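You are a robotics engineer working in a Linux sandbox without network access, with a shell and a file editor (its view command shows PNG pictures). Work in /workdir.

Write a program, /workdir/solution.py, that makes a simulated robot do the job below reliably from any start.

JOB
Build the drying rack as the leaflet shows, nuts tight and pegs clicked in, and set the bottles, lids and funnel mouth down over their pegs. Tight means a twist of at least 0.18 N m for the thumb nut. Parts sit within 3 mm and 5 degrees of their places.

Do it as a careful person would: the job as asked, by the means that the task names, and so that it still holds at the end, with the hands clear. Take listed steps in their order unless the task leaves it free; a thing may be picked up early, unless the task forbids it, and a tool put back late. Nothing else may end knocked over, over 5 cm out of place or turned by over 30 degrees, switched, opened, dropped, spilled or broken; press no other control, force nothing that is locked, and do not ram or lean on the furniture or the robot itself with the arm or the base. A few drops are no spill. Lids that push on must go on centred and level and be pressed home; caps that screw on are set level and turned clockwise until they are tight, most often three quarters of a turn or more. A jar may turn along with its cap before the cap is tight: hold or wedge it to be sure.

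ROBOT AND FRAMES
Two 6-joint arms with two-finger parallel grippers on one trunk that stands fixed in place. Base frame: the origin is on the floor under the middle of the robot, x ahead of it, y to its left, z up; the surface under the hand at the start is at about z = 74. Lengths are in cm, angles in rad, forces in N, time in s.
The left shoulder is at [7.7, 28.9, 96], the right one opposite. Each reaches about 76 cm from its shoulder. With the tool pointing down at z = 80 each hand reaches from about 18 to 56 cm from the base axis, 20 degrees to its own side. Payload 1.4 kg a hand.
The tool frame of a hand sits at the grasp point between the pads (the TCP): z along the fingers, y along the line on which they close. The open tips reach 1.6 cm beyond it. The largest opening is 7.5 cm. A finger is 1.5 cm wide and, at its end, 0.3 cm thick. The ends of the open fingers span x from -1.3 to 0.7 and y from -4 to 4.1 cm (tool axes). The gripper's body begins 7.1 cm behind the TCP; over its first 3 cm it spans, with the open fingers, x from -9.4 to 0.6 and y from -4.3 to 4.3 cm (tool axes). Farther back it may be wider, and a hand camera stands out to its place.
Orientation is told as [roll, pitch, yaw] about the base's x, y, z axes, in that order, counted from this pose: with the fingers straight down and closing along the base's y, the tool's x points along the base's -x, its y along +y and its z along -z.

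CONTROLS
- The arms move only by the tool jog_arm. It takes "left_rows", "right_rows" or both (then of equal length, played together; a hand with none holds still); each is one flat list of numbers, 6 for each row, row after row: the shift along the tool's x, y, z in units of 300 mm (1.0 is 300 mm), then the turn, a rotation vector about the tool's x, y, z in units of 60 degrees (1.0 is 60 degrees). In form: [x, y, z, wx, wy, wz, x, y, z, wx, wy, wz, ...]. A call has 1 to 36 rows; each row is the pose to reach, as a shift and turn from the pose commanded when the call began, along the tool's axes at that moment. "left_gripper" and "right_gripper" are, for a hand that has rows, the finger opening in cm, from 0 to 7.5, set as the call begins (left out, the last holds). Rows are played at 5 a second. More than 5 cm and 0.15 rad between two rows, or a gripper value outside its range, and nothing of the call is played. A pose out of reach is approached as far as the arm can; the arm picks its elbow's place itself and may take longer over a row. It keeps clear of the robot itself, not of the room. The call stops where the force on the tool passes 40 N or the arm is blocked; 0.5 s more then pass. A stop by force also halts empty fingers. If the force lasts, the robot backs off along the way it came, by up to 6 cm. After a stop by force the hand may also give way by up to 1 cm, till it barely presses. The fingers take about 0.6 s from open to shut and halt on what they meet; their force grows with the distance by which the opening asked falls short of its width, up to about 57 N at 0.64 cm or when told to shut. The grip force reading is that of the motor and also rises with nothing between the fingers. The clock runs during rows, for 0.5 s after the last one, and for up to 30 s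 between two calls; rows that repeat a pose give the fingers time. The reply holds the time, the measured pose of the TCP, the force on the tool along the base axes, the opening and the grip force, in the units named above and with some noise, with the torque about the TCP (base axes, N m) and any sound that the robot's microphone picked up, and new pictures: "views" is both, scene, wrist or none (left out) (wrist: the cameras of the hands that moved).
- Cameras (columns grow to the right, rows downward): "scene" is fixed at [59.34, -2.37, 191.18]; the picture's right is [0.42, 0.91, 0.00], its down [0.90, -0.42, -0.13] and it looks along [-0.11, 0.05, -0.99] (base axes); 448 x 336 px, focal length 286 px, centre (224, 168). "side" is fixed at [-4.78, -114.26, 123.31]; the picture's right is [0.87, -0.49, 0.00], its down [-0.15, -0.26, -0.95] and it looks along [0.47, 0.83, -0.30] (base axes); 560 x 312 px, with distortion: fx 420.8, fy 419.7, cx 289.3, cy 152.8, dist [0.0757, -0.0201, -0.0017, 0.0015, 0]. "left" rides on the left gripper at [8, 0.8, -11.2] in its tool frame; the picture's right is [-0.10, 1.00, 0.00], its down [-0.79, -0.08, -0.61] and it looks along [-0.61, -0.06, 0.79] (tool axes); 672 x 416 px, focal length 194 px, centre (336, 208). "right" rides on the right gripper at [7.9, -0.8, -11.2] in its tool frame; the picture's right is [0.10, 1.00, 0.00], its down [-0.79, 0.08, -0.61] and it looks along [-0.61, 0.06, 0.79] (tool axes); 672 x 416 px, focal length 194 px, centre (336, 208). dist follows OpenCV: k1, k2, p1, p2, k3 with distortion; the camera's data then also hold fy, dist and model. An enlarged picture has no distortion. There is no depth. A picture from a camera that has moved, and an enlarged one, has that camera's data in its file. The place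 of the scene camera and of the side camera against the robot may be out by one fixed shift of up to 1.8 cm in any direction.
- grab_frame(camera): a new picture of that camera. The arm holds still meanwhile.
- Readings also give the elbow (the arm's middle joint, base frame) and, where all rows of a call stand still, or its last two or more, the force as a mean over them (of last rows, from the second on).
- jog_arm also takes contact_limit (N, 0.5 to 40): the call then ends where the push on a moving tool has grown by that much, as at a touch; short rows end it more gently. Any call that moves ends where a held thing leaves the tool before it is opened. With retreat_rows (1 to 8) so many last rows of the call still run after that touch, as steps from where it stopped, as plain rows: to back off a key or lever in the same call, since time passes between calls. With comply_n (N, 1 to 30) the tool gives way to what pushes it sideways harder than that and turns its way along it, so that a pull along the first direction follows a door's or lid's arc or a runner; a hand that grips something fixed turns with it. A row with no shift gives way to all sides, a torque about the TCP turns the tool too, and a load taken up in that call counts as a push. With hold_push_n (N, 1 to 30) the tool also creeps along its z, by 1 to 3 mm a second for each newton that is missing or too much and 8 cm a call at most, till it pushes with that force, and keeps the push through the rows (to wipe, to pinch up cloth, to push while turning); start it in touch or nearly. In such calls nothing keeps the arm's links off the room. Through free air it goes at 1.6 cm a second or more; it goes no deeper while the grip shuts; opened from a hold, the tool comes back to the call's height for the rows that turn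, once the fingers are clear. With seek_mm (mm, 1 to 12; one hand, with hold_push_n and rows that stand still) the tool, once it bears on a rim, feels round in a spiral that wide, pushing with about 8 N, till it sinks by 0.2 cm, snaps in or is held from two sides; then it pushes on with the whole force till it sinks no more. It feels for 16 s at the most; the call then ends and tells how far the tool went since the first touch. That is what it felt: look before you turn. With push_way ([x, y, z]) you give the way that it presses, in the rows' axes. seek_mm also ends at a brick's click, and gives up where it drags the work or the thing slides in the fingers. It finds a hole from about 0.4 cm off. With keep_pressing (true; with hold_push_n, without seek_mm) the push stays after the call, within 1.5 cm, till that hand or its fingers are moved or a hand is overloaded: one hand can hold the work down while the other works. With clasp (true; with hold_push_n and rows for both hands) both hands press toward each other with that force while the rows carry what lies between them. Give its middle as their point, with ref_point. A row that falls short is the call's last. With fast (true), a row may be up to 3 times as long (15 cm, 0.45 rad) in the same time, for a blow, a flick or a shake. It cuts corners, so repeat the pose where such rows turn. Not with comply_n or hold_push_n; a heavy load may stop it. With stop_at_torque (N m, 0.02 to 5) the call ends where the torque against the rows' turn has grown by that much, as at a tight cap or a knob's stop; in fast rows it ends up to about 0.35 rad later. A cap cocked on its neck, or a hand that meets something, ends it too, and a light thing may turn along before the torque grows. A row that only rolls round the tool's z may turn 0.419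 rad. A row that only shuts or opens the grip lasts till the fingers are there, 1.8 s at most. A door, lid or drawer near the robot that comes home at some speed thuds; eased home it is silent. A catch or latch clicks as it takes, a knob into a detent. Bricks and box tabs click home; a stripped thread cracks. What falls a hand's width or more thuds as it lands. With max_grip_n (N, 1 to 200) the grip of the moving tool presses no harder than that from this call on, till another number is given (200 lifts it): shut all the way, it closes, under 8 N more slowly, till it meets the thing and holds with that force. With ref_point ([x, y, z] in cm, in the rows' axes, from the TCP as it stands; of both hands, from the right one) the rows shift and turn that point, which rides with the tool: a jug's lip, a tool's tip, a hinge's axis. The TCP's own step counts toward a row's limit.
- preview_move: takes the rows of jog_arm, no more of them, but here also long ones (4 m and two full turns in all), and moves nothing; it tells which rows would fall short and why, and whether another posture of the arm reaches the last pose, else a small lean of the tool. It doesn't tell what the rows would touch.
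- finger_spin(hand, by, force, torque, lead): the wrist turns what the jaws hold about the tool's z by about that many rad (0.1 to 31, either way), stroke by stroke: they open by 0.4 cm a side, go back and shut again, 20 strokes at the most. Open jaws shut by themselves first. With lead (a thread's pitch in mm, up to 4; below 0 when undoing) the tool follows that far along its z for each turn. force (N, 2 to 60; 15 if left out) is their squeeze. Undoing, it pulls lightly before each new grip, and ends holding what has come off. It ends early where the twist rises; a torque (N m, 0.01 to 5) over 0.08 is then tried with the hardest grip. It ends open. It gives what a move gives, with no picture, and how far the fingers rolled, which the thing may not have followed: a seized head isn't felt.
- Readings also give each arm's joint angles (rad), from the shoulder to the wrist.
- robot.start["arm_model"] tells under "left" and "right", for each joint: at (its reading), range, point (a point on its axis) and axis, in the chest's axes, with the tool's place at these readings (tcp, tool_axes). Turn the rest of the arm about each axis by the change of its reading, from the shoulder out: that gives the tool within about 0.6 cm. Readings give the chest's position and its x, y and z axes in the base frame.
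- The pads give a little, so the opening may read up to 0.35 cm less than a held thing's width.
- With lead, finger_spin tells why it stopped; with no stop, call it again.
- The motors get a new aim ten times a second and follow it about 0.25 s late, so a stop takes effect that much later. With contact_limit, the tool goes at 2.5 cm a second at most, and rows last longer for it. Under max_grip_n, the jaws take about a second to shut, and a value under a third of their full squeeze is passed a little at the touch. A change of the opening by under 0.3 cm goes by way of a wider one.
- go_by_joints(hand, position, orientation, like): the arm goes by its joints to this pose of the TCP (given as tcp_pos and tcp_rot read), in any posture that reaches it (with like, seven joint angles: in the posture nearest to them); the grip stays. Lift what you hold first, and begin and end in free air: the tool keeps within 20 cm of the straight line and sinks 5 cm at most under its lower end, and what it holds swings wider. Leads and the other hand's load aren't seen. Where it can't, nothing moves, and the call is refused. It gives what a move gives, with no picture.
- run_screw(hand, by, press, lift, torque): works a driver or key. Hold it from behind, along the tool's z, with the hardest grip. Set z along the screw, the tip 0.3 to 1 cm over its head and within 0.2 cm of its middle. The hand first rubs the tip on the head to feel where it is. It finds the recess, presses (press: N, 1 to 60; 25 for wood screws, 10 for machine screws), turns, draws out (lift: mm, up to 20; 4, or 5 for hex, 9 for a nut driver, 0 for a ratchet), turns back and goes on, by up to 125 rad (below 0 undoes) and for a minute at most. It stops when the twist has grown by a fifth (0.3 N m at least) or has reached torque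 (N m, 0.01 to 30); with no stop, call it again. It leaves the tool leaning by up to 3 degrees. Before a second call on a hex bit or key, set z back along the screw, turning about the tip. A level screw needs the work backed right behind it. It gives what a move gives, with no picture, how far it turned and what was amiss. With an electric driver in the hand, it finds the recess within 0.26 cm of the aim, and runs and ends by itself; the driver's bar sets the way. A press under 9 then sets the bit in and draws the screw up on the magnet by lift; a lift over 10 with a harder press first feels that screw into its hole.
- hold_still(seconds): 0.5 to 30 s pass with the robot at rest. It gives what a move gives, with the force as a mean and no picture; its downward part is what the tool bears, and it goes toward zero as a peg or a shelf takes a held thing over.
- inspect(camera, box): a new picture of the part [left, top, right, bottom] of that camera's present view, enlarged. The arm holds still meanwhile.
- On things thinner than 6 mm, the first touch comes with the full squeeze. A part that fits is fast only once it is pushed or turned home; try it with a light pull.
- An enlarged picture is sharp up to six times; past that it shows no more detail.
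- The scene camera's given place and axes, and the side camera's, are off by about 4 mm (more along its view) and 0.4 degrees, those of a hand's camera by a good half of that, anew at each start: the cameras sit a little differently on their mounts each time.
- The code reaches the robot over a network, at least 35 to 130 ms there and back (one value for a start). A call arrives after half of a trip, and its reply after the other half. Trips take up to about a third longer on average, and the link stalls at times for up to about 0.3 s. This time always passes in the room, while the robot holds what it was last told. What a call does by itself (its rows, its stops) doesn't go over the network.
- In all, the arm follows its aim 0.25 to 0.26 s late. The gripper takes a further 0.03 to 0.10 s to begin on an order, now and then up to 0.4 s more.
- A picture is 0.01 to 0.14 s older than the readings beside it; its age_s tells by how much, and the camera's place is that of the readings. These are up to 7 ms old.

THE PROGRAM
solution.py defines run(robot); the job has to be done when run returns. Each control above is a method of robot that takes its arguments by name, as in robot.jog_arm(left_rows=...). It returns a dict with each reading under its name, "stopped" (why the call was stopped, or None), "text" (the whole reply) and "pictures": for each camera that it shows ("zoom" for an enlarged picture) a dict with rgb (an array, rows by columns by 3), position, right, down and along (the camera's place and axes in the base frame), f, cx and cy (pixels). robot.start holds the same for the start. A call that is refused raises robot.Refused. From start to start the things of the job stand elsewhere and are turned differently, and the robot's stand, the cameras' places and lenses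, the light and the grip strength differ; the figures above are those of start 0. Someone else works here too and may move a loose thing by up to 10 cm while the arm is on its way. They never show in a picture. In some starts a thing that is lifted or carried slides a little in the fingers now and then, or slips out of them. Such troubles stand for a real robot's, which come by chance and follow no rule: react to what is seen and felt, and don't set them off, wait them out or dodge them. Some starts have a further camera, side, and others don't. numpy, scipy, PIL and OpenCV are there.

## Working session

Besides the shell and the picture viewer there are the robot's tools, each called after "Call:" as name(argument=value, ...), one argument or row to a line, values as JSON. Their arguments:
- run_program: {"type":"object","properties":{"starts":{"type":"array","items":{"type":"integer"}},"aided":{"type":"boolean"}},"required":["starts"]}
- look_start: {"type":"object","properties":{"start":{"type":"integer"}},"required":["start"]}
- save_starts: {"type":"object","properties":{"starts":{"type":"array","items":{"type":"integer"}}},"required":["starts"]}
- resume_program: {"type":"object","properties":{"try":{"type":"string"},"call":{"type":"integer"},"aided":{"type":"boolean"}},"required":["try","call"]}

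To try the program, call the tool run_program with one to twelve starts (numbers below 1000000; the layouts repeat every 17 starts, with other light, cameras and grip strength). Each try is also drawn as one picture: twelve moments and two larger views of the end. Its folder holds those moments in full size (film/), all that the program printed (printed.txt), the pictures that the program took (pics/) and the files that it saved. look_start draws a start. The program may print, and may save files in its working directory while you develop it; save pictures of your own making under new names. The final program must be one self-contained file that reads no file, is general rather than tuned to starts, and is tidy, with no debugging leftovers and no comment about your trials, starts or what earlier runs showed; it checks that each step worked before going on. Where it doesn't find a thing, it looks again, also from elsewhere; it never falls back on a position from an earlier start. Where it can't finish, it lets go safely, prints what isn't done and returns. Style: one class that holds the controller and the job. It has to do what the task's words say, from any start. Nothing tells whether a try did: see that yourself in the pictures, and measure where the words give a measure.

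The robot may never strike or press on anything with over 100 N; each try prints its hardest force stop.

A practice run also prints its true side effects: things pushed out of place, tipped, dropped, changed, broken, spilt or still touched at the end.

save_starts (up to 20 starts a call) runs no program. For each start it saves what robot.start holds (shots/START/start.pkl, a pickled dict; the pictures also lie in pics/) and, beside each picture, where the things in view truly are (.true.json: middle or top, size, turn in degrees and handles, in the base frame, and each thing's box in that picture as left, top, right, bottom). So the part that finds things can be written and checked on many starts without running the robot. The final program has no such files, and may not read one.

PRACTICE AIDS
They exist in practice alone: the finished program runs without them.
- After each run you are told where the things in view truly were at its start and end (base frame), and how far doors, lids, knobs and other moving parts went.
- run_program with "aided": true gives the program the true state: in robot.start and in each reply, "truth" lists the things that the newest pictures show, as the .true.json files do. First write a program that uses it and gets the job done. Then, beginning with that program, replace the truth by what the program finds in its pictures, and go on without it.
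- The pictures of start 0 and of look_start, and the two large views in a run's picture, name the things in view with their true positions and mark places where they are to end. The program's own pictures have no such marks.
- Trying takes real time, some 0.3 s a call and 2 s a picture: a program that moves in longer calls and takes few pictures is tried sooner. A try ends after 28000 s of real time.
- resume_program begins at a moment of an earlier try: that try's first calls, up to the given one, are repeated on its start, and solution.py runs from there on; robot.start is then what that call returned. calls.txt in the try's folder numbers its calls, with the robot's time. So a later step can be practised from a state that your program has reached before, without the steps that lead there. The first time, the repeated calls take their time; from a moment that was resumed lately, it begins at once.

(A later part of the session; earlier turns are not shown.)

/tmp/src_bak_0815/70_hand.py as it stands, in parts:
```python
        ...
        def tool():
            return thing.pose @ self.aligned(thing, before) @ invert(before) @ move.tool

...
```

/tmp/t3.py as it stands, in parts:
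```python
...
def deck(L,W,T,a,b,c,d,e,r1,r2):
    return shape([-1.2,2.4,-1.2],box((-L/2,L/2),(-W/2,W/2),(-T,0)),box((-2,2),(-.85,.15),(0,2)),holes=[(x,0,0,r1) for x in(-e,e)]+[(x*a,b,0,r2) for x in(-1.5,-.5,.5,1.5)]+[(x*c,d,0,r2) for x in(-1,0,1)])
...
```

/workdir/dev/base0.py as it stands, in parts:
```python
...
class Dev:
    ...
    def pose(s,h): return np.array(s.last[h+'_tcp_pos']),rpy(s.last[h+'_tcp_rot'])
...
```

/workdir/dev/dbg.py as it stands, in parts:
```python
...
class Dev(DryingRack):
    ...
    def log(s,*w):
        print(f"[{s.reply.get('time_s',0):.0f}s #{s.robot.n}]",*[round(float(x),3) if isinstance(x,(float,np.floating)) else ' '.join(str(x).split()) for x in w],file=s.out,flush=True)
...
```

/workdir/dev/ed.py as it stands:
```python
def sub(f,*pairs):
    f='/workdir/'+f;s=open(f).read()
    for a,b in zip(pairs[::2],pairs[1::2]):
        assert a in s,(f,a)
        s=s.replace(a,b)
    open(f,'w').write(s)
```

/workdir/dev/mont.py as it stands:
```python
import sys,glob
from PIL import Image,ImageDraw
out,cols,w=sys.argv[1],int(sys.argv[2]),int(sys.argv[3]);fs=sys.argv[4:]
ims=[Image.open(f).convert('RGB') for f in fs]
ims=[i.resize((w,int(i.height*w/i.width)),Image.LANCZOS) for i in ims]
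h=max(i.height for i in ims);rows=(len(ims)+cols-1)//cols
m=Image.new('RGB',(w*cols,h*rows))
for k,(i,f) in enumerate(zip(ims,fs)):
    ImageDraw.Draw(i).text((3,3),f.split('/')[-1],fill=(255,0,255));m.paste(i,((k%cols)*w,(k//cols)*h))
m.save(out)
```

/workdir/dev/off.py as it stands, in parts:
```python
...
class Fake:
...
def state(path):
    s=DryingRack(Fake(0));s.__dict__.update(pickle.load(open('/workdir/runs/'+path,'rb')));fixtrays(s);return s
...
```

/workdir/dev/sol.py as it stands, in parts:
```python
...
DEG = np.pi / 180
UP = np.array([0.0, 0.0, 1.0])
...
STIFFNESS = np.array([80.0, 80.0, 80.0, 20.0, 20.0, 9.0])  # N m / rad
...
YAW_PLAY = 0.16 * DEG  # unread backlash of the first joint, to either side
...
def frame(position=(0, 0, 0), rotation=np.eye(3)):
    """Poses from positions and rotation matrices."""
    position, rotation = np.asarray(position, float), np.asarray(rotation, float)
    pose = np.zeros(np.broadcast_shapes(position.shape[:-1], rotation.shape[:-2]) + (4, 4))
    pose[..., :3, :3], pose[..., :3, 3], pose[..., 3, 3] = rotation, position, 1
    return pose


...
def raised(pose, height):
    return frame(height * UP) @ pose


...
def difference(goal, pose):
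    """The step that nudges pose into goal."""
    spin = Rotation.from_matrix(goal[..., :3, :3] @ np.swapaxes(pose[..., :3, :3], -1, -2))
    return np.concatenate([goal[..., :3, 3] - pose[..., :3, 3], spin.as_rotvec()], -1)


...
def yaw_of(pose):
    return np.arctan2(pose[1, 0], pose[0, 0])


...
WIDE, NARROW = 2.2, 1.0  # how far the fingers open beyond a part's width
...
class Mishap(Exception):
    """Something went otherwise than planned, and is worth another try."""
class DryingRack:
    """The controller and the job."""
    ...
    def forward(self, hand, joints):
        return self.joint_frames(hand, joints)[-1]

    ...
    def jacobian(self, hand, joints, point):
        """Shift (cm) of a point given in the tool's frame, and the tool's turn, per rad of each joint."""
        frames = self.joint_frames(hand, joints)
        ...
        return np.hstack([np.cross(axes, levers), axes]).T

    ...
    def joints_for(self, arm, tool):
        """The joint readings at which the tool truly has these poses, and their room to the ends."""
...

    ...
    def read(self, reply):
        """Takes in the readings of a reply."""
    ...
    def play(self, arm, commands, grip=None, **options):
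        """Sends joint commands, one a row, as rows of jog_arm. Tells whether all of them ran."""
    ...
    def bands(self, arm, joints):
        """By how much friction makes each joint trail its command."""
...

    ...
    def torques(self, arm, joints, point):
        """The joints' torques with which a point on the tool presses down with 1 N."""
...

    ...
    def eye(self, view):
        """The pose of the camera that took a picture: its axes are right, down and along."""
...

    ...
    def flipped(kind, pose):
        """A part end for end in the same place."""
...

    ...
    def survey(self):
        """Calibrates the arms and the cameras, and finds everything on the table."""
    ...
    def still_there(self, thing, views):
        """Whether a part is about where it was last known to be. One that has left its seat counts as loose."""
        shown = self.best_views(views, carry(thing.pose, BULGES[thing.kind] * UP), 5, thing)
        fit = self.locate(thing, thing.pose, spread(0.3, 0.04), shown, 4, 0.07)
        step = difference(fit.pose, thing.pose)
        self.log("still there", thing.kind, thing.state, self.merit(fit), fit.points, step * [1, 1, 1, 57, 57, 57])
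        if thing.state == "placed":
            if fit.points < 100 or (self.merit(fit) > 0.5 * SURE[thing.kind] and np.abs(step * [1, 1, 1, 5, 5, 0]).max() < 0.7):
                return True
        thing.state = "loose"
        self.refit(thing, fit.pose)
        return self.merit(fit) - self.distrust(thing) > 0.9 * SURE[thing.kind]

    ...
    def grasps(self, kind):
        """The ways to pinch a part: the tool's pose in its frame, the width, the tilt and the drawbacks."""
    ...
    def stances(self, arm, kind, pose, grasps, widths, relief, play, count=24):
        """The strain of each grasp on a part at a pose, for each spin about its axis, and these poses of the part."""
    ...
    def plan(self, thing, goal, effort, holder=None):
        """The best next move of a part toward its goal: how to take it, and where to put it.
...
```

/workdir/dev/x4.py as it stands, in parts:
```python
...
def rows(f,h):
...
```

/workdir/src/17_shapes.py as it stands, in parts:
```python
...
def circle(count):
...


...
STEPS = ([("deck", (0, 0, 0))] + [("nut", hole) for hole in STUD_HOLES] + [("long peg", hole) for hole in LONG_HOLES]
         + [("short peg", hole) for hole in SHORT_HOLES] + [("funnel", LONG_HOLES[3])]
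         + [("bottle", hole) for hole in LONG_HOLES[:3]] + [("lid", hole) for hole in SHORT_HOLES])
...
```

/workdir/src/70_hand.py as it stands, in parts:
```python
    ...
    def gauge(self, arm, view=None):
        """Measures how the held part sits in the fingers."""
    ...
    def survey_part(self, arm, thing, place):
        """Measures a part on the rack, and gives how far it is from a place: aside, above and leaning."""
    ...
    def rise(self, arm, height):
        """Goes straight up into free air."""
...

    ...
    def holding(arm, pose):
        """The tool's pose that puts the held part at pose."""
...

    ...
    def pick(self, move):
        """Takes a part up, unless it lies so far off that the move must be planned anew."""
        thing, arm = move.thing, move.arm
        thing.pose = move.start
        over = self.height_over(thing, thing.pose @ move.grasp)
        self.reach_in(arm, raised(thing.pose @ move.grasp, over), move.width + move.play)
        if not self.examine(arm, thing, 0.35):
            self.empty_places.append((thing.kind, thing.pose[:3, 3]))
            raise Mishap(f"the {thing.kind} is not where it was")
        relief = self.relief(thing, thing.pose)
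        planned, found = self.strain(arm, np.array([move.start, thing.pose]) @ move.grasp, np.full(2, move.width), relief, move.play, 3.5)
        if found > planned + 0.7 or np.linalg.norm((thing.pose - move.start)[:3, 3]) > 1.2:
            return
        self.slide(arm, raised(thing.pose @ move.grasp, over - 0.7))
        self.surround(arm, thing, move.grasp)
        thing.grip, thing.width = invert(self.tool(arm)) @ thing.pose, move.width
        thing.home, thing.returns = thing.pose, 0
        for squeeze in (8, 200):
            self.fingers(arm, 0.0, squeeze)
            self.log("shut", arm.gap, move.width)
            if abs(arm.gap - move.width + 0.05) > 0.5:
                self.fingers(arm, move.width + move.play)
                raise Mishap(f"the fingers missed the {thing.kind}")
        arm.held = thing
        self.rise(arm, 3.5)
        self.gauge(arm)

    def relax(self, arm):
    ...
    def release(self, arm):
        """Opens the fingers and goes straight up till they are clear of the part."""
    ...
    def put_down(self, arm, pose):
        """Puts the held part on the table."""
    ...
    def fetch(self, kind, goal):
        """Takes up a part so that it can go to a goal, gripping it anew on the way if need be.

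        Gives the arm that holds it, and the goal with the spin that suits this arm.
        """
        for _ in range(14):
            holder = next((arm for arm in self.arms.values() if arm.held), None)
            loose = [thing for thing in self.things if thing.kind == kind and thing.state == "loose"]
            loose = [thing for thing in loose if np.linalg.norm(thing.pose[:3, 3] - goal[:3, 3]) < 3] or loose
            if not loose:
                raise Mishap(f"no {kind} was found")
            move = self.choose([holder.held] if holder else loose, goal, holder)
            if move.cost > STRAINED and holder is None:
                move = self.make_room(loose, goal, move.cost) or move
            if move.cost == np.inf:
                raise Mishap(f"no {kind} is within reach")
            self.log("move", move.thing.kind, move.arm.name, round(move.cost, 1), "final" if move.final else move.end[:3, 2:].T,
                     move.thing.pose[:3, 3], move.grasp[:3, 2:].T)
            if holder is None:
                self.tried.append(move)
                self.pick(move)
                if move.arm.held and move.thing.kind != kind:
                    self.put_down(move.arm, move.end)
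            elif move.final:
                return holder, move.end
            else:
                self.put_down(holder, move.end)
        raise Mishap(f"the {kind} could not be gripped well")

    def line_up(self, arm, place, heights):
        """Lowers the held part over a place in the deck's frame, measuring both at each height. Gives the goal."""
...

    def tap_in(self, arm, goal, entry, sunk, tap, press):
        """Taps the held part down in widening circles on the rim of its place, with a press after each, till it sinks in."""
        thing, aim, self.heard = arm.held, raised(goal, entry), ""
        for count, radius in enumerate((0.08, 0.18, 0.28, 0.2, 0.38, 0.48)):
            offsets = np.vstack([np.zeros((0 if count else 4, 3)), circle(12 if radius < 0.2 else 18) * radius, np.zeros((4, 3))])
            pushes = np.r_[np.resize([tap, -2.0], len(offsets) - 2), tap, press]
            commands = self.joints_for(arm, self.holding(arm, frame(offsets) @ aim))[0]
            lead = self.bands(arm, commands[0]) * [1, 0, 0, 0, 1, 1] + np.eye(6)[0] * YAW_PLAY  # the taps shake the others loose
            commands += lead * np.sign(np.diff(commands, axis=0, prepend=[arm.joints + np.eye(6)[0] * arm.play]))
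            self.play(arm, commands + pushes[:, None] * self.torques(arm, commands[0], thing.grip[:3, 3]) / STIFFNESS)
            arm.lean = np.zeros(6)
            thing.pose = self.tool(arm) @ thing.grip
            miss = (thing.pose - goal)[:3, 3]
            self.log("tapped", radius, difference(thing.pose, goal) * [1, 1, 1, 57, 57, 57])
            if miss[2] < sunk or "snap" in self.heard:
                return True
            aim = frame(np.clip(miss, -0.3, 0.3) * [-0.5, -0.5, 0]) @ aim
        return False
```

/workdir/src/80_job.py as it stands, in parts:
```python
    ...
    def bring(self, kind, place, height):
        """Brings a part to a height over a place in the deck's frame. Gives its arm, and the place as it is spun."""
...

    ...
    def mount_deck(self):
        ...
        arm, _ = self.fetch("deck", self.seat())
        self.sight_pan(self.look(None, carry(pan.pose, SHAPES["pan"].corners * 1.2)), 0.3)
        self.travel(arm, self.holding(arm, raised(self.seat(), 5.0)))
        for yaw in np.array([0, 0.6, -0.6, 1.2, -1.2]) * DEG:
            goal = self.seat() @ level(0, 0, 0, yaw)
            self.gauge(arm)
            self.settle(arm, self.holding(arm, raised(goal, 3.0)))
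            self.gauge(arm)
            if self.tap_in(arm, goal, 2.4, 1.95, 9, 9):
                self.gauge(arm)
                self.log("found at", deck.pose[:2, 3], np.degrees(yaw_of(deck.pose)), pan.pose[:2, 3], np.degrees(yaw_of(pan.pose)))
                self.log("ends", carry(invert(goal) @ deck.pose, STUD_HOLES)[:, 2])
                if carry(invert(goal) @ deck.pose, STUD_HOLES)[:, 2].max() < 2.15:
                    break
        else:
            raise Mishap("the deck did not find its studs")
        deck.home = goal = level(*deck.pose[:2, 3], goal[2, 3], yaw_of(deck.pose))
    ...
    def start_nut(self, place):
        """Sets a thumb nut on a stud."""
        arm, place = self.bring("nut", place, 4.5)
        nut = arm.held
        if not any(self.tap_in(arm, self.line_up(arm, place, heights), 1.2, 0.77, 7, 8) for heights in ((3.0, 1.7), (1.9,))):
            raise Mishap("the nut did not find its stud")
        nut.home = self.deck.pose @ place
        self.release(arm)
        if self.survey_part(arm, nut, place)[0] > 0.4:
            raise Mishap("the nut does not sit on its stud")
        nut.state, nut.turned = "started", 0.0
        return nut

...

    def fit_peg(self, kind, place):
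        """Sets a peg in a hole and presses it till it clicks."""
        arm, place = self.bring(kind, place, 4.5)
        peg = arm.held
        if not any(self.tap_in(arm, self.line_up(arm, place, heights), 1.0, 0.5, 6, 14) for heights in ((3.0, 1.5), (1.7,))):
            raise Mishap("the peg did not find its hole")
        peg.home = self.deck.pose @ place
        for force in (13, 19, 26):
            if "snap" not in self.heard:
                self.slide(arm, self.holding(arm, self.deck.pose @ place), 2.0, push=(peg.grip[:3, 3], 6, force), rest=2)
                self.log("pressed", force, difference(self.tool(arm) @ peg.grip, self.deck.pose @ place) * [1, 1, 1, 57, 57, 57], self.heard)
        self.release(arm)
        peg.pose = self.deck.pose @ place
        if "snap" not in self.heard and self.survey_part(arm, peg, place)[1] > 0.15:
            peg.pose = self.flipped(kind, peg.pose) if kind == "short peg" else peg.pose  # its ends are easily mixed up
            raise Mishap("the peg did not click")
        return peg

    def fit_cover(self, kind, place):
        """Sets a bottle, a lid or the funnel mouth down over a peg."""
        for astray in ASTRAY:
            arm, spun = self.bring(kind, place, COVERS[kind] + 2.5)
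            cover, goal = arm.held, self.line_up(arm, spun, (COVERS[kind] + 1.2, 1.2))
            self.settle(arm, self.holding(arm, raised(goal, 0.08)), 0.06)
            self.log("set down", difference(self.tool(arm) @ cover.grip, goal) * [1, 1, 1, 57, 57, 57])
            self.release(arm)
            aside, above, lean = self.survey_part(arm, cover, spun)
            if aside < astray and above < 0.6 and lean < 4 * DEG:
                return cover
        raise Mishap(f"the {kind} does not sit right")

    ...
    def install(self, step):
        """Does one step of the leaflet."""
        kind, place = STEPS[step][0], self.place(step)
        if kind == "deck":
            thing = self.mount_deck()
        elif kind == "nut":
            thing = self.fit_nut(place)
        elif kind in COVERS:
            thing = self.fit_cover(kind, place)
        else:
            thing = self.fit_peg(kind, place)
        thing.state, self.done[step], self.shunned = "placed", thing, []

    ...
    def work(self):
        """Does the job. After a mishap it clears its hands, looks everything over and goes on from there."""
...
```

```bash
cd /workdir; cat > dev/x20.py <<'E'
from off import *
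import re,glob,sys
def nums(l): return np.array([float(x) for x in re.findall(r'-?\d+\.\d*(?:e-?\d+)?|-?\d+',l)])
s=DryingRack(Fake(0));rows=[]
for f in sorted(glob.glob('/workdir/runs/%s_*/out.txt'%sys.argv[1])):
    step='';cur=None
    for l in open(f):
        b=l.split('] ',1)[1] if '] ' in l else l
        if b.startswith('STEP'): step=b.strip();cur=None
        if 'peg' not in step: continue
        if b.startswith('move') and 'final' in b: g=nums(b)[-6:]
        if b.startswith('travel'): arm=b.split()[1];q=nums(b)[-6:]*DEG
        if b.startswith('miss 1.5'):
            a=s.arms[arm];dq=s.torques(a,q,np.array([0,0,0.]))/STIFFNESS
            d=difference(s.forward(arm,q+14*dq),s.forward(arm,q))
            cur=dict(n=f[23:25],step=step[5:8],arm=arm[0],g=g,d=d,dq=14*dq,ev=[],q=q,sh=0);rows.append(cur)
        if cur is None: continue
        if b.startswith('tapped'): cur['ev'].append('t');cur['sh']=np.hypot(*nums(b)[1:3])
        if b.startswith('pressed'): cur['ev'].append(b.split()[1]+('*' if 'snap' in b else ''));cur['sh']=max(cur['sh'],np.hypot(*nums(b)[1:3]))
        if b.startswith('MISHAP'): cur['ev'].append('BLOCK' if 'blocked' in b else b[7:30].strip());cur=None
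rows.sort(key=lambda r:-np.linalg.norm(r['d'][:3]))
for r in rows:
    if len(r['ev'])>2 or 'BLOCK' in r['ev'] or np.linalg.norm(r['d'][:3])>float(sys.argv[2]):
        print(r['n'],r['step'],r['arm'],'tz %.2f h %.1f'%(r['g'][2],r['g'][5]),'d %.1f'%np.linalg.norm(r['d'][:3]),'rot %.2f'%np.linalg.norm(r['d'][3:]),'dq',r['dq'][1:5],'sh %.2f'%r['sh'],' '.join(r['ev']))
print(len(rows))
E
dev/py x20.py 045 6.2
```

```text
54 5 l r tz -0.57 h 4.2 d 12.4 rot 0.30 dq [ 0.11  0.07  0.12 -0.  ] sh 0.00 BLOCK
40 4 l r tz -0.66 h 4.2 d 11.7 rot 0.28 dq [0.11 0.07 0.1  0.01] sh 0.36 t
44 4 l r tz -0.73 h 4.1 d 11.4 rot 0.28 dq [ 0.11  0.07  0.1  -0.  ] sh 0.18 t 13*
34 4 l r tz -0.70 h 4.4 d 11.4 rot 0.27 dq [ 0.11  0.07  0.09 -0.  ] sh 0.22 t
54 5 l r tz -0.71 h 4.3 d 11.3 rot 0.27 dq [ 0.11  0.07  0.1  -0.  ] sh 0.00 BLOCK
34 6 l r tz -0.56 h 4.3 d 11.1 rot 0.28 dq [ 0.1   0.07  0.12 -0.  ] sh 0.45 t 13 BLOCK
42 9 s l tz -0.50 h 3.6 d 11.0 rot 0.29 dq [ 0.09  0.07  0.13 -0.  ] sh 0.00 BLOCK
54 6 l r tz -0.60 h 5.2 d 10.8 rot 0.28 dq [ 0.1   0.07  0.12 -0.  ] sh 0.34 t 13*
44 5 l l tz -0.57 h 4.1 d 10.8 rot 0.28 dq [0.1  0.07 0.12 0.  ] sh 0.43 t 13*
40 5 l r tz -0.70 h 4.4 d 10.6 rot 0.26 dq [0.1  0.07 0.09 0.01] sh 0.27 t
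45 9 s l tz -0.49 h 3.7 d 10.4 rot 0.28 dq [ 0.09  0.06  0.13 -0.  ] sh 0.42 t 13*
42 4 l r tz -0.79 h 4.5 d 10.3 rot 0.25 dq [ 0.1   0.06  0.08 -0.  ] sh 0.36 t 13*
43 5 l r tz -0.80 h 4.3 d 10.2 rot 0.25 dq [ 0.1   0.06  0.08 -0.  ] sh 0.25 t 13*
54 5 l r tz -0.79 h 4.4 d 10.0 rot 0.25 dq [ 0.1   0.06  0.08 -0.  ] sh 0.21 t 13*
34 5 l r tz -0.79 h 4.2 d 9.7 rot 0.24 dq [ 0.1   0.06  0.07 -0.  ] sh 0.24 t 13*
43 4 l l tz -0.71 h 4.5 d 9.6 rot 0.25 dq [ 0.09  0.06  0.1  -0.  ] sh 0.21 t 13*
35 6 l r tz -0.30 h 5.3 d 9.3 rot 0.28 dq [0.08 0.06 0.15 0.01] sh 0.47 t 13 19 BLOCK
35 3 l r tz -0.87 h 4.2 d 8.9 rot 0.22 dq [ 0.1   0.06  0.07 -0.  ] sh 0.26 t 13*
43 6 l r tz -0.86 h 4.5 d 8.9 rot 0.23 dq [0.1  0.06 0.07 0.  ] sh 0.27 t 13*
41 3 l r tz -0.86 h 4.4 d 8.9 rot 0.22 dq [0.1  0.06 0.07 0.  ] sh 0.25 t
42 5 l r tz -0.86 h 4.3 d 8.8 rot 0.22 dq [ 0.1   0.06  0.06 -0.  ] sh 0.30 t 13*
54 8 s r tz -0.86 h 4.1 d 8.8 rot 0.22 dq [0.1  0.06 0.06 0.  ] sh 0.29 t 13*
54 9 s r tz -0.79 h 2.8 d 8.6 rot 0.23 dq [ 0.09  0.06  0.08 -0.  ] sh 0.63 t 13 19 26 the peg did not click
43 3 l l tz -0.79 h 4.4 d 8.6 rot 0.23 dq [ 0.09  0.06  0.08 -0.  ] sh 0.25 t 13*
42 6 l r tz -0.87 h 4.4 d 8.4 rot 0.21 dq [ 0.09  0.06  0.06 -0.  ] sh 0.08 t 13*
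40 6 l r tz -0.85 h 4.4 d 8.4 rot 0.21 dq [0.1  0.06 0.05 0.01] sh 0.52 t 13 19*
35 4 l r tz -0.87 h 4.2 d 8.3 rot 0.22 dq [ 0.09  0.06  0.07 -0.  ] sh 0.21 t 13*
42 8 s r tz -0.86 h 3.9 d 8.0 rot 0.21 dq [ 0.09  0.06  0.06 -0.  ] sh 0.26 t 13*
43 8 s r tz -0.92 h 3.9 d 8.0 rot 0.20 dq [0.1  0.06 0.05 0.  ] sh 0.27 t 13*
39 3 l r tz -0.92 h 4.4 d 7.8 rot 0.20 dq [0.09 0.06 0.05 0.  ] sh 0.31 t 13*
35 5 l r tz -0.87 h 4.4 d 7.6 rot 0.21 dq [ 0.09  0.06  0.06 -0.  ] sh 0.40 t 13*
47 3 l r tz -0.86 h 4.1 d 7.5 rot 0.19 dq [ 0.09  0.05  0.05 -0.  ] sh 0.41 t 13*
40 3 l l tz -0.92 h 4.4 d 7.4 rot 0.19 dq [ 0.09  0.06  0.05 -0.  ] sh 0.17 t 13*
55 9 s r tz -0.50 h 3.6 d 7.4 rot 0.24 dq [0.06 0.05 0.13 0.  ] sh 0.33 t t 13 19 BLOCK
41 4 l r tz -0.92 h 4.4 d 7.3 rot 0.19 dq [0.09 0.05 0.04 0.  ] sh 0.20 t 13*
40 8 s l tz -0.92 h 4.0 d 6.9 rot 0.19 dq [ 0.08  0.05  0.05 -0.  ] sh 0.31 t 13*
41 9 s l tz -0.86 h 4.2 d 6.9 rot 0.19 dq [0.08 0.05 0.05 0.01] sh 0.58 t 13*
34 3 l l tz -0.92 h 4.5 d 6.9 rot 0.18 dq [ 0.09  0.05  0.04 -0.  ] sh 0.21 t 13*
42 3 l l tz -0.93 h 4.4 d 6.9 rot 0.17 dq [0.09 0.05 0.03 0.  ] sh 0.47 t 13*
54 4 l l tz -0.93 h 4.4 d 6.8 rot 0.17 dq [0.09 0.05 0.03 0.01] sh 0.26 t 13*
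40 9 s r tz -0.92 h 4.1 d 6.7 rot 0.17 dq [0.09 0.05 0.03 0.01] sh 0.30 t 13*
44 3 l l tz -0.93 h 4.5 d 6.6 rot 0.17 dq [0.09 0.05 0.03 0.  ] sh 0.31 t 13*
39 4 l r tz -0.96 h 4.4 d 6.4 rot 0.16 dq [0.08 0.05 0.03 0.  ] sh 0.26 t t t 13*
43 9 s r tz -0.97 h 3.9 d 6.3 rot 0.15 dq [ 0.09  0.05  0.02 -0.  ] sh 0.22 t 13*
42 9 s r tz -0.97 h 3.9 d 6.1 rot 0.15 dq [0.08 0.05 0.01 0.06] sh 0.11 t t t t t t t t t t t t the peg did not find it
39 8 s r tz -0.97 h 4.1 d 5.4 rot 0.15 dq [0.07 0.05 0.03 0.  ] sh 1.37 t 13 19 26 the peg did not click
39 7 s r tz -0.99 h 4.1 d 5.4 rot 0.13 dq [0.08 0.04 0.   0.  ] sh 0.26 t t 13*
47 5 l r tz -0.97 h 4.6 d 5.2 rot 0.13 dq [ 0.08  0.04 -0.01  0.06] sh 0.39 t 13 19*
47 6 l r tz -0.97 h 4.8 d 4.8 rot 0.12 dq [ 0.07  0.04 -0.01  0.06] sh 0.15 t t 13*
41 6 l r tz -0.99 h 4.4 d 4.8 rot 0.12 dq [ 0.08  0.04 -0.    0.  ] sh 0.72 t t 13 19 26
40 7 s l tz -1.00 h 4.0 d 4.7 rot 0.10 dq [ 0.08  0.04 -0.02 -0.  ] sh 0.99 t 13 19 26 the peg did not click
39 5 l r tz -1.00 h 4.4 d 4.6 rot 0.10 dq [ 0.08  0.04 -0.02  0.  ] sh 0.87 t 13 19 26 the peg did not click
55 5 l r tz -0.92 h 6.3 d 4.4 rot 0.11 dq [ 0.07  0.04 -0.02 -0.07] sh 0.18 t t 13*
39 6 l r tz -1.00 h 4.6 d 4.0 rot 0.09 dq [ 0.07  0.04 -0.02  0.  ] sh 0.84 t 13 19 26
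45 4 l r tz -1.00 h 4.5 d 3.9 rot 0.08 dq [ 0.07  0.04 -0.03 -0.  ] sh 0.11 t t 13*
45 7 s r tz -1.00 h 4.3 d 3.6 rot 0.08 dq [ 0.07  0.04 -0.02  0.  ] sh 0.16 t t 13*
55 9 s l tz -0.99 h 4.0 d 3.5 rot 0.05 dq [ 0.07  0.03 -0.04 -0.01] sh 0.25 t t t t t t t t t t t t the peg did not find it
55 9 s r tz -0.96 h 3.8 d 3.4 rot 0.10 dq [0.05 0.04 0.01 0.  ] sh 0.92 t t t t t t t t t t t t the peg did not find it
55 9 s r tz -1.00 h 4.2 d 2.9 rot 0.06 dq [ 0.06  0.03 -0.03  0.  ] sh 1.94 t t t t t t t t t t t t the peg did not find it
55 9 s r tz -0.97 h 4.0 d 2.6 rot 0.01 dq [ 0.05  0.02 -0.07  0.  ] sh 0.78 t t t t t t t t t t t t the peg did not find it
83
```

```bash
cd /workdir; F='True \[\| False \[\|still there\|~\|travel\|trim\|again\|SAVED'; for x in "41 6" "39 5" "39 6" "39 8" "40 7" "54 9"; do set -- $x; echo "== $x"; awk "/STEP $2 /{f=1} f&&/MISHAP|STEP $(($2+1)) /{print;exit} f" runs/045_start$1/out.txt | grep -v "$F" | grep 'miss\|tapped\|pressed\|sits\|check\|MISHAP\|rack deck' | tail -9 | cut -c1-140; done; ls runs/045_start41 | tr '\n' ' ' | cut -c1-300; ls runs | tail -15
```

```text
== 41 6
[980s #529] miss 1.5 [ 0.11 -0.06 -0.01 -0.17 -0.15 0.01]
[985s #530] tapped 0.08 [-0.34 -0.13 0.74 -0.24 0.69 0.09]
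[989s #531] tapped 0.18 [-0.28 -0.1 0.1 -0.29 0.79 0.08]
[990s #532] pressed 13 [-0.57 -0.32 -0.52 -0.5 0.93 0.07] 
[992s #533] pressed 19 [-0.63 -0.35 -0.62 -0.63 1.18 -0.01] 
[994s #534] pressed 26 [-0.61 -0.34 -0.98 -0.66 1.22 -0.09] 
[1001s #540] (67) rack deck score 0.69 570 moved [ 0.03 -0. 0.15 0.06 0.03 0. ]
[1001s #540] (68) check long peg score 0.78 84 moved [ 0.05 0.04 0.26 2.89 -4.4 0.16]
[1001s #540] sits long peg [0.04 0.02 0.12] [-5.27 -0.29]
== 39 5
[996s #532] miss 1.5 [ 0.03 -0.09 -0.14 -0.31 -0.06 -0.07]
[1001s #533] tapped 0.08 [-0.33 -0.21 0.08 -0.5 0.91 -0. ]
[1002s #534] pressed 13 [-0.52 -0.44 -0.31 -0.94 1.19 -0.07] 
[1004s #535] pressed 19 [-0.62 -0.48 -0.52 -0.93 1.34 -0.11] 
[1006s #536] pressed 26 [-0.71 -0.51 -0.67 -1.04 1.63 -0.03] 
[1012s #542] (61) rack deck score 0.64 381 moved [ 0.01 0.03 0.16 0.09 -0.26 -0.08]
[1012s #542] (62) check long peg score 0.73 81 moved [-0.02 0.05 0.58 3.37 -4.53 -0.28]
[1012s #542] sits long peg [-0. 0.03 0.42] [-5.39 0.32]
[1012s #542] MISHAP the peg did not click
== 39 6
[1166s #654] (74) rack deck score 0.58 624 moved [ 0.09 0.04 0.01 0.04 -0.1 0.07]
[1166s #654] miss 3.0 [ 0.02 0.03 -0.13 -0.35 0.18 0.22]
[1169s #657] (76) rack deck score 0.59 559 moved [-0.04 -0.02 -0.02 -0.01 0.07 0.02]
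[1169s #657] miss 1.5 [-0.02 0.05 0.04 0.2 -0.11 -0.27]
[1175s #658] tapped 0.08 [-0.35 -0.14 0.19 -0.2 0.73 0.03]
[1176s #659] pressed 13 [-0.67 -0.37 -0.57 -0.72 1.39 -0.18] 
[1178s #660] pressed 19 [-0.68 -0.38 -0.6 -0.71 1.4 -0.08] 
[1180s #661] pressed 26 [-0.72 -0.43 -0.92 -0.9 1.67 0.13] 
== 39 8
[1264s #712] MISHAP the hand is kept off the short peg
== 40 7
[1340s #766] miss 1.5 [ 0.19 -0.1 0.13 -0.64 -0.93 0.06]
[1346s #767] tapped 0.08 [-0.63 0.16 0.09 0.36 1.46 0.06]
[1347s #768] pressed 13 [-0.65 0.19 0.05 0.3 1.17 -0.02] 
[1349s #769] pressed 19 [-0.75 0.22 -0.2 0.5 1.82 -0.01] 
[1351s #770] pressed 26 [-0.95 0.27 -0.39 0.37 1.81 -0.17] 
[1356s #776] (87) rack deck score 0.63 314 moved [-0.04 -0.04 0.12 0.03 0.01 0.04]
[1356s #776] (88) check short peg score 0.53 74 moved [-0.13 -0. 0.44 -2.41 -1.29 -0.36]
[1356s #776] sits short peg [-0.09 0.01 0.31] [-2.05 1.88]
[1356s #776] MISHAP the peg did not click
== 54 9
[1672s #946] miss 1.5 [ 0.17 0.17 0.29 0.13 -0.1 -0.21]
[1682s #948] tapped 0.08 [-0.18 -0.19 -0.18 -0.38 0.39 0.15]
[1684s #949] pressed 13 [-0.21 -0.14 -0.23 -0.17 0.27 -0.01] 
[1685s #950] pressed 19 [-0.32 -0.25 -0.47 -0.23 -0. 0.22] 
[1687s #951] pressed 26 [-0.54 -0.33 -0.78 -0.42 0.58 0.3 ] 
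[1694s #957] (114) rack deck score 0.64 545 moved [-0. 0.01 0.1 0.1 -0.08 0.13]
[1694s #957] (115) check short peg score 0.66 72 moved [ 0.05 0.02 0.33 0.71 -1.01 -0.47]
[1694s #957] sits short peg [ 0.04 -0.01 0.25] [-1.1 0.14]
[1694s #957] MISHAP the peg did not click
calls.txt dbg film film.png out.txt pics printed.txt solution.py state_0.pkl state_1.pkl state_10.pkl state_11.pkl state_12.pkl state_13.pkl state_14.pkl state_15.pkl state_16.pkl state_2.pkl state_3.pkl state_4.pkl state_5.pkl state_6.pkl state_7.pkl state_8.pkl state_9.pkl state_stock2.pkl state_s
044_start31
044_start34
044_start37
045_start34
045_start35
045_start39
045_start40
045_start41
045_start42
045_start43
045_start44
045_start45
045_start47
045_start54
045_start55
```

```bash
cd /workdir; cp -r src /tmp/src_045; cat src/17_shapes.py | grep -n '^[A-Z_]* *[,=]' | cut -c1-170; cat dev/ed.py; cat dev/t_b.py; cat dev/build.sh
```

```text
54:STUD_HOLES = [(x, 0.0, 0.0) for x in (14.2, -14.2)]
55:LONG_HOLES = [(x, 3.1, 0.0) for x in (-9.3, -3.1, 3.1, 9.3)]
56:SHORT_HOLES = [(x, -3.8, 0.0) for x in (-7.0, 0.0, 7.0)]
57:TAB = np.array([0, -0.5, 0])
58:BLOCK_HOLES = [(-2.6, y, 0.0) for y in (7.5, 2.5, -2.5)] + [(2.6, y, 0.0) for y in (7.5, 2.5, -2.5, -7.5)]
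59:LANDMARK_HEIGHTS = {"pan": TABLE, "deck": TABLE + 1.8, "block": TABLE + 1.95}
60:TRAYS = {"deck": (0, 4.8, 0), "block": (-2.7, 0, 0)}  # the middle of the tray that each lies on, in its frame
61:COUNTS = {"funnel": 1, "lid": 3, "bottle": 3, "nut": 2, "short peg": 3, "long peg": 4}
62:BULGES = {"deck": 1.0, "funnel": 1.0, "lid": 1.3, "bottle": 4.8, "nut": 1.0, "short peg": 1.5, "long peg": 1.5}  # along a part
63:SURE = {"funnel": 0.33, "lid": 0.35, "bottle": 0.35, "nut": 0.35, "short peg": 0.4, "long peg": 0.3}
64:STEPS = ([("deck", (0, 0, 0))] + [("nut", hole) for hole in STUD_HOLES] + [("long peg", hole) for hole in LONG_HOLES]
67:PLAIN = 0.56  # the merit of a fit that leaves no doubt about the pan, the deck or the block
68:DECK_HEIGHT = 2.8  # of the seated deck's top over the table
69:CLOSE = {"deck": 0.4, "funnel": 0.3, "lid": 0.3, "bottle": 0.25, "nut": 0.3, "short peg": 0.3, "long peg": 0.2}
70:STEM = lathe((0, 0.37), (0.11, 0.465), (1.05, 0.465))
71:COLLAR = lathe((1.0, 0.95), (1.9, 0.95), (2.2, 0.45))
72:TRAY = ([box((-17.3, 17.3), (-12.3, 12.3), (0, 0.6))]
75:CHOCKS = [box((-13.2, -8.4), (y - 0.2, y + 0.2), (0.5, 0.85)) for y in (-9.25, -5.95, -1.65, 1.65, 5.95, 9.25)]  # for the bottles
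76:SHAPES = {
101:PROFILE = ((1.6, 0.26, -0.62), (0.9, 0.39, -1.2), (0.0, 0.55, -1.97), (-1.0, 0.8, -2.85), (-2.2, 1.2, -4.2),
103:FINGER = [solid([(x, y, z) for z, thick, back in part for x in (0.52, back) for y in (0, thick)])
105:PALM = box((-9.6, 0.6), (-4.3, 4.3), (-8.3, -7.0))
106:WRIST = lathe((-19, 3.2), (-8.3, 2.9), sides=12, at=(-4.4, 0, 0))
107:TIP_POINTS, ROOT_POINTS = (np.array([(x, y, z) for z, thick, back in part for y in (0, thick)
110:CAMERA_POINTS = np.array([(x, y, z) for y in (-1.9, 0, 1.9) for x, z in
112:BODY_POINTS = np.vstack([skin(PALM, 2.2), skin(WRIST, 2.6), CAMERA_POINTS])
113:SIGHT_LINE = np.linspace([8, 0, -11.2], [0, 0, 2.5], 14)[2:-4]  # from the camera toward the fingertips
114:OUTPOSTS = np.vstack([PALM.corners, WRIST.corners[::2], CAMERA_POINTS[[0, 2, 7, 14, 16]]]
118:BANDS = {"deck": [(0.1, 2.0, 0.5)], "nut": [(0.5, 1.6, 1.37)], "long peg": [(2.3, 6.4, 0.43), (1.0, 1.9, 0.95)],
121:PAD_SPOTS = ((-0.25, 0, 0.2), (-0.1, 0, 0.7), (-0.05, 0, 1.1), (0.2, 0, 1.3), (-0.3, 0, 1.3))  # where a pinch is centred
122:TILTS = np.r_[np.arange(-180, -60, 15), np.arange(-60, 46, 7.5), 49, 52, 55, np.arange(60, 180, 15)] * DEG  # against a part
123:LEANS = {"funnel": 18 * DEG, "long peg": 6.5 * DEG}  # of a lying part's axis
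124:WIDE, NARROW = 2.2, 1.0  # how far the fingers open beyond a part's width
125:STRAINED = 9.0  # the cost of a move from which another way is looked for
126:REGRIP = 1.5  # the drawback of putting a part down on its way
127:PITCH = 0.125  # of the studs' thread
128:NUT_REST = 0.7  # how far above the deck a nut rests before it is turned
129:FREE_RUN = 32.0  # how far a nut turns at least before it meets the deck
130:TIGHT = 0.42  # the twist in N m that a nut must resist; up to 0.15 of it is the arm's own friction
131:COVERS = {"bottle": 5.75, "funnel": 5.75, "lid": 2.3}  # the height of the peg that a part goes over
132:ASTRAY = (0.16, 0.18, 0.2, 0.22, 0.25)  # seen farther from its place than this, try by try, a cover is set anew
def sub(f,*pairs):
    f='/workdir/'+f;s=open(f).read()
    for a,b in zip(pairs[::2],pairs[1::2]):
        assert a in s,(f,a)
        s=s.replace(a,b)
    open(f,'w').write(s)
def steps(s):
    s.survey(); s.install(0)
#!/bin/bash
# usage: build.sh [tail.py]  -> /workdir/solution.py ; always writes dev/sol.py (no tail)
cd /workdir; cat src/[0-9]*.py > dev/sol.py
if [ -n "$1" ]; then if [ "$1" = final ]; then cp dev/sol.py solution.py; else cat dev/sol.py "$@" > solution.py; fi; fi
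python3 -m py_compile dev/sol.py
```

```bash
cd /workdir; cat > /tmp/e1.py <<'E'
import sys;sys.path.insert(0,'dev')
from ed import sub
import re
s=open('src/70_hand.py').read()
i=s.index('    def tap_in(')
s=s[:i]+'''    def bear_down(self, arm, goal, presses):
        """Presses the held peg down till it snaps. Left alone, the hand would swerve as it sinks and cock the peg."""
        peg, trim = arm.held, np.zeros(3)
        for force, lean in presses:
            if "snap" in self.heard:
                break
            miss = (self.tool(arm) @ peg.grip - goal)[:3, 3] - lean * goal[:3, 0]
            trim = np.clip(trim - 0.5 * miss, -0.6, 0.6) * [1, 1, 0]
            joints = self.joints_for(arm, self.holding(arm, frame(trim + lean * goal[:3, 0] + (miss[2] - 0.15) * UP) @ goal))[0]
            push = self.torques(arm, joints, peg.grip[:3, 3]) / STIFFNESS
            with suppress(Mishap):
                self.play(arm, [joints + push * min(force, LAG / np.linalg.norm(self.jacobian(arm.name, joints, 0 * UP)[:3] @ push))] * 3)
            self.log("pressed", force, lean, difference(self.tool(arm) @ peg.grip, goal) * [1, 1, 1, 57, 57, 57], trim, arm.force, self.heard)

    def tap_in(self, arm, goal, entry, sunk, tap, presses=()):
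        """Taps the held part down in widening circles on the rim of its place, with presses after each, till it sinks in."""
        thing, aim = arm.held, raised(goal, entry)
        for count, radius in enumerate((0.08, 0.18, 0.28, 0.2, 0.38, 0.48)):
            offsets = np.vstack([np.zeros((0 if count else 4, 3)), circle(12 if radius < 0.2 else 18) * radius, np.zeros((4, 3))])
            pushes = np.r_[np.resize([tap, -2.0], len(offsets) - 2), tap, tap]
            commands = self.joints_for(arm, self.holding(arm, frame(offsets) @ aim))[0]
            lead = self.bands(arm, commands[0]) * [1, 0, 0, 0, 1, 1] + np.eye(6)[0] * YAW_PLAY  # the taps shake the others loose
            commands += lead * np.sign(np.diff(commands, axis=0, prepend=[arm.joints + np.eye(6)[0] * arm.play]))
            self.play(arm, commands + pushes[:, None] * self.torques(arm, commands[0], thing.grip[:3, 3]) / STIFFNESS)
            arm.lean = np.zeros(6)
            self.log("tapped", radius, difference(self.tool(arm) @ thing.grip, goal) * [1, 1, 1, 57, 57, 57])
            aim = frame(np.clip((self.tool(arm) @ thing.grip - goal)[:3, 3], -0.3, 0.3) * [-0.5, -0.5, 0]) @ aim
            self.bear_down(arm, goal, presses)
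            thing.pose = self.tool(arm) @ thing.grip
            if (thing.pose - goal)[2, 3] < sunk or (presses and "snap" in self.heard):
                return True
        return False
'''
open('src/70_hand.py','w').write(s)
sub('src/70_hand.py','''        arm.held = thing
        self.rise(arm, 3.5)
        self.gauge(arm)
''','''        arm.held = thing
''','''"""Takes a part up, unless''','''"""Grips a part, unless''',
'''            self.empty_places.append((thing.kind, thing.pose[:3, 3]))
''','''            thing.state = "loose"
            self.empty_places.append((thing.kind, thing.pose[:3, 3]))
''',
'''                self.pick(move)
                if move.arm.held and move.thing.kind != kind:
                    self.put_down(move.arm, move.end)
''','''                self.pick(move)
                if move.arm.held:
                    self.rise(move.arm, 3.5)
                    self.gauge(move.arm)
                    if move.thing.kind != kind:
                        self.put_down(move.arm, move.end)
''')
s=open('src/80_job.py').read()
i=s.index('    def fit_peg(');j=s.index('    def fit_cover(')
s=s[:i]+'''    def start_peg(self, kind, place):
        """Sets a peg in a hole. Gives the arm that holds it, and its seat."""
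        arm, place = self.bring(kind, place, 4.5)
        if not any(self.tap_in(arm, self.line_up(arm, place, heights), 1.0, 0.45, 6, PRESSES[:3]) for heights in ((3.0, 1.5), (1.7,))):
            raise Mishap("the peg did not find its hole")
        return arm, self.deck.pose @ place

    def grip_peg(self, peg, place):
        """Grips a peg that stands in its hole. Gives the arm that holds it, and its seat."""
        for _ in range(3):
            move = self.plan(peg, self.deck.pose @ place, 0)
            if move.cost < np.inf:
                self.tried.append(move)
                self.pick(move)
                if move.arm.held:
                    return move.arm, move.end
        raise Mishap("the peg could not be gripped in its hole")

    def fit_peg(self, kind, place):
        """Sets a peg in a hole and presses it till it clicks. One that sticks is gripped anew where it stands."""
        peg = next((thing for thing in self.things if thing.state == "started"), None)
        for _ in range(3):
            arm, seat = self.grip_peg(peg, place) if peg else self.start_peg(kind, place)
            peg = arm.held
            peg.home, peg.state = seat, "loose"
            self.bear_down(arm, seat, PRESSES[2:])
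            self.release(arm)
            peg.pose = seat
            if "snap" in self.heard:
                return peg
            aside, above, lean = self.survey_part(arm, peg, place)
            if aside > 0.6 or above > 0.75:
                raise Mishap("the peg is not in its hole")
            peg.state = "started"
        if above < 0.12 and lean < 2.5 * DEG:
            return peg
        peg.state, peg.pose = "loose", self.flipped(kind, peg.pose) if kind == "short peg" else peg.pose  # its ends look alike
        raise Mishap("the peg did not click")

'''+s[j:]
open('src/80_job.py','w').write(s)
sub('src/80_job.py','2.4, 1.95, 9, 9)','2.4, 1.95, 9)','1.2, 0.77, 7, 8)','1.2, 0.77, 8)',
'''        kind, place = STEPS[step][0], self.place(step)
''','''        kind, place, self.heard = STEPS[step][0], self.place(step), ""
''')
sub('src/17_shapes.py','COVERS = {','''PRESSES = ((7, 0), (10, 0), (13, 0), (16, 0), (16, 0.4), (16, -0.4), (20, 0.2), (24, 0))  # on a peg: force, and sway of its top
LAG = 10.7  # how far a command may lie beyond the tool before the robot takes the arm for blocked
COVERS = {''')
E
python3 /tmp/e1.py; cat > dev/t_b.py <<'E'
def steps(s):
    s.survey(); s.install(0)
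    s.done[1]=s.done[2]=s.deck
    del STEPS[10:]
    s.work()
E
dev/build.sh dev/dbg.py dev/t_b.py; grep -n "STEPS = " -A3 src/17_shapes.py
```

```text
64:STEPS = ([("deck", (0, 0, 0))] + [("nut", hole) for hole in STUD_HOLES] + [("long peg", hole) for hole in LONG_HOLES]
65-         + [("short peg", hole) for hole in SHORT_HOLES] + [("funnel", LONG_HOLES[3])]
66-         + [("bottle", hole) for hole in LONG_HOLES[:3]] + [("lid", hole) for hole in SHORT_HOLES])
67-PLAIN = 0.56  # the merit of a fit that leaves no doubt about the pan, the deck or the block
```

```bash
cd /workdir; cat > dev/x21.py <<'E'
from off import *
import sys
s=state(sys.argv[1]);kind=sys.argv[2];step=int(sys.argv[3])
s.grasp_sets={};s.shunned=[]
goal=s.deck.pose@s.place(step)
for t in s.things:
    if t.state=='loose' or 'tray' in t.kind: print(t.kind,t.pose[:3,3],t.pose[:3,2],round(np.degrees(yaw_of(t.pose))))
for t in [t for t in s.things if t.kind==kind and t.state=='loose']:
    relief=s.relief(t,t.pose,goal);G,W,T,D=s.grasps(kind)
    flat={m:np.full_like(relief[0],74.) for m in relief}
    for a in s.arms.values():
      for nm,r in (('real',relief),('flat',flat)):
        c=s.stances(a,kind,t.pose,G,W,r,NARROW)[0].min(1)
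        print(a.name,nm,np.isfinite(c).sum(),len(c),[(round(np.degrees(T[i])),W[i],round(c[i]+D[i],1)) for i in np.argsort(c+D)[:5] if np.isfinite(c[i])])
    print([round(s.plan(t,goal,e).cost,1) for e in range(3)])
E
dev/py x21.py 045_start44/state_5.pkl "long peg" 6; dev/py x21.py 045_start35/state_5.pkl "long peg" 6; ls runs/045_start44/pics | head -8; python3 dev/mont.py /tmp/m.jpg 2 640 runs/045_start44/pics/$(ls runs/045_start44/pics | grep png | sed -n 6p) runs/045_start35/pics/$(ls runs/045_start35/pics | grep png | sed -n 2p)
```

```text
block [ 53.54 -25.93  75.95] [ 0. -0.  1.] 0
deck tray [50.42 38.7  74.  ] [0. 0. 1.] -1
block tray [ 50.84 -25.92  74.  ] [0. 0. 1.] 0
funnel [44.55 55.06 73.9 ] [-0.   -0.01  1.  ] 0
lid [74.51 29.51 73.93] [0. 0. 1.] 0
lid [34.81 16.04 74.1 ] [-0. -0.  1.] 0
lid [63.19 47.59 74.62] [ 0. -0.  1.] 0
bottle [ 44.56 -26.08  76.64] [-1.  0.  0.] -90
bottle [ 44.55 -33.78  76.56] [-1.    0.01  0.  ] -91
bottle [ 44.57 -18.43  76.68] [-1.    0.01  0.01] -90
short peg [31.42 -9.82 74.17] [0. 0. 1.] 0
short peg [ 60.01 -41.88  73.95] [-0.01  0.    1.  ] 0
short peg [ 47.43 -19.57  74.69] [-0.01  0.01  1.  ] 0
long peg [ 58.93 -26.39  76.16] [ 0.99 -0.02 -0.13] 89
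left real 0 864 []
left flat 0 864 []
right real 35 864 [(120, np.float64(0.86), np.float64(1.0)), (120, np.float64(0.86), np.float64(1.1)), (120, np.float64(1.9), np.float64(1.4)), (120, np.float64(1.9), np.float64(1.4)), (135, np.float64(1.9), np.float64(1.5))]
right flat 67 864 [(120, np.float64(0.86), np.float64(0.5)), (135, np.float64(0.86), np.float64(0.7)), (150, np.float64(0.86), np.float64(0.8)), (120, np.float64(0.86), np.float64(0.9)), (150, np.float64(1.9), np.float64(0.9))]
[np.float64(inf), np.float64(inf), np.float64(inf)]
block [ 48.25 -35.9   75.96] [ 0. -0.  1.] 0
deck tray [46.16 28.11 74.  ] [0. 0. 1.] 0
block tray [ 45.55 -35.9   74.  ] [0. 0. 1.] 0
funnel [60.02 46.13 73.96] [-0.01 -0.    1.  ] 0
lid [52.74 46.94 73.89] [-0.    0.01  1.  ] 0
lid [33.21 46.   74.03] [-0.  0.  1.] 0
lid [25.81 40.12 74.02] [ 0.01 -0.    1.  ] 0
bottle [ 39.31 -36.05  76.69] [-1.  0. -0.] -90
bottle [ 39.27 -43.74  76.66] [-1.    0.   -0.01] -90
bottle [ 39.33 -28.41  76.7 ] [-1.  0. -0.] -90
short peg [ 32.45 -22.38  74.04] [-0.  0.  1.] 0
short peg [ 25.25 -47.1   73.98] [-0.01  0.    1.  ] 0
short peg [ 71.29 -38.28  74.18] [-0.01  0.01  1.  ] 0
long peg [ 47.67 -47.39  75.39] [-0.02 -0.99 -0.16] -1
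left real 0 864 []
left flat 0 864 []
right real 73 864 [(90, np.float64(0.86), np.float64(1.3)), (105, np.float64(0.86), np.float64(1.5)), (90, np.float64(0.86), np.float64(1.5)), (105, np.float64(0.86), np.float64(1.5)), (105, np.float64(0.86), np.float64(1.6))]
right flat 122 864 [(90, np.float64(0.86), np.float64(1.3)), (105, np.float64(0.86), np.float64(1.5)), (90, np.float64(0.86), np.float64(1.5)), (105, np.float64(0.86), np.float64(1.5)), (90, np.float64(1.9), np.float64(1.5))]
[np.float64(inf), np.float64(inf), np.float64(inf)]
000_left.json
000_left.png
000_right.json
000_right.png
000_scene.json
000_scene.png
000_side.json
000_side.png
```

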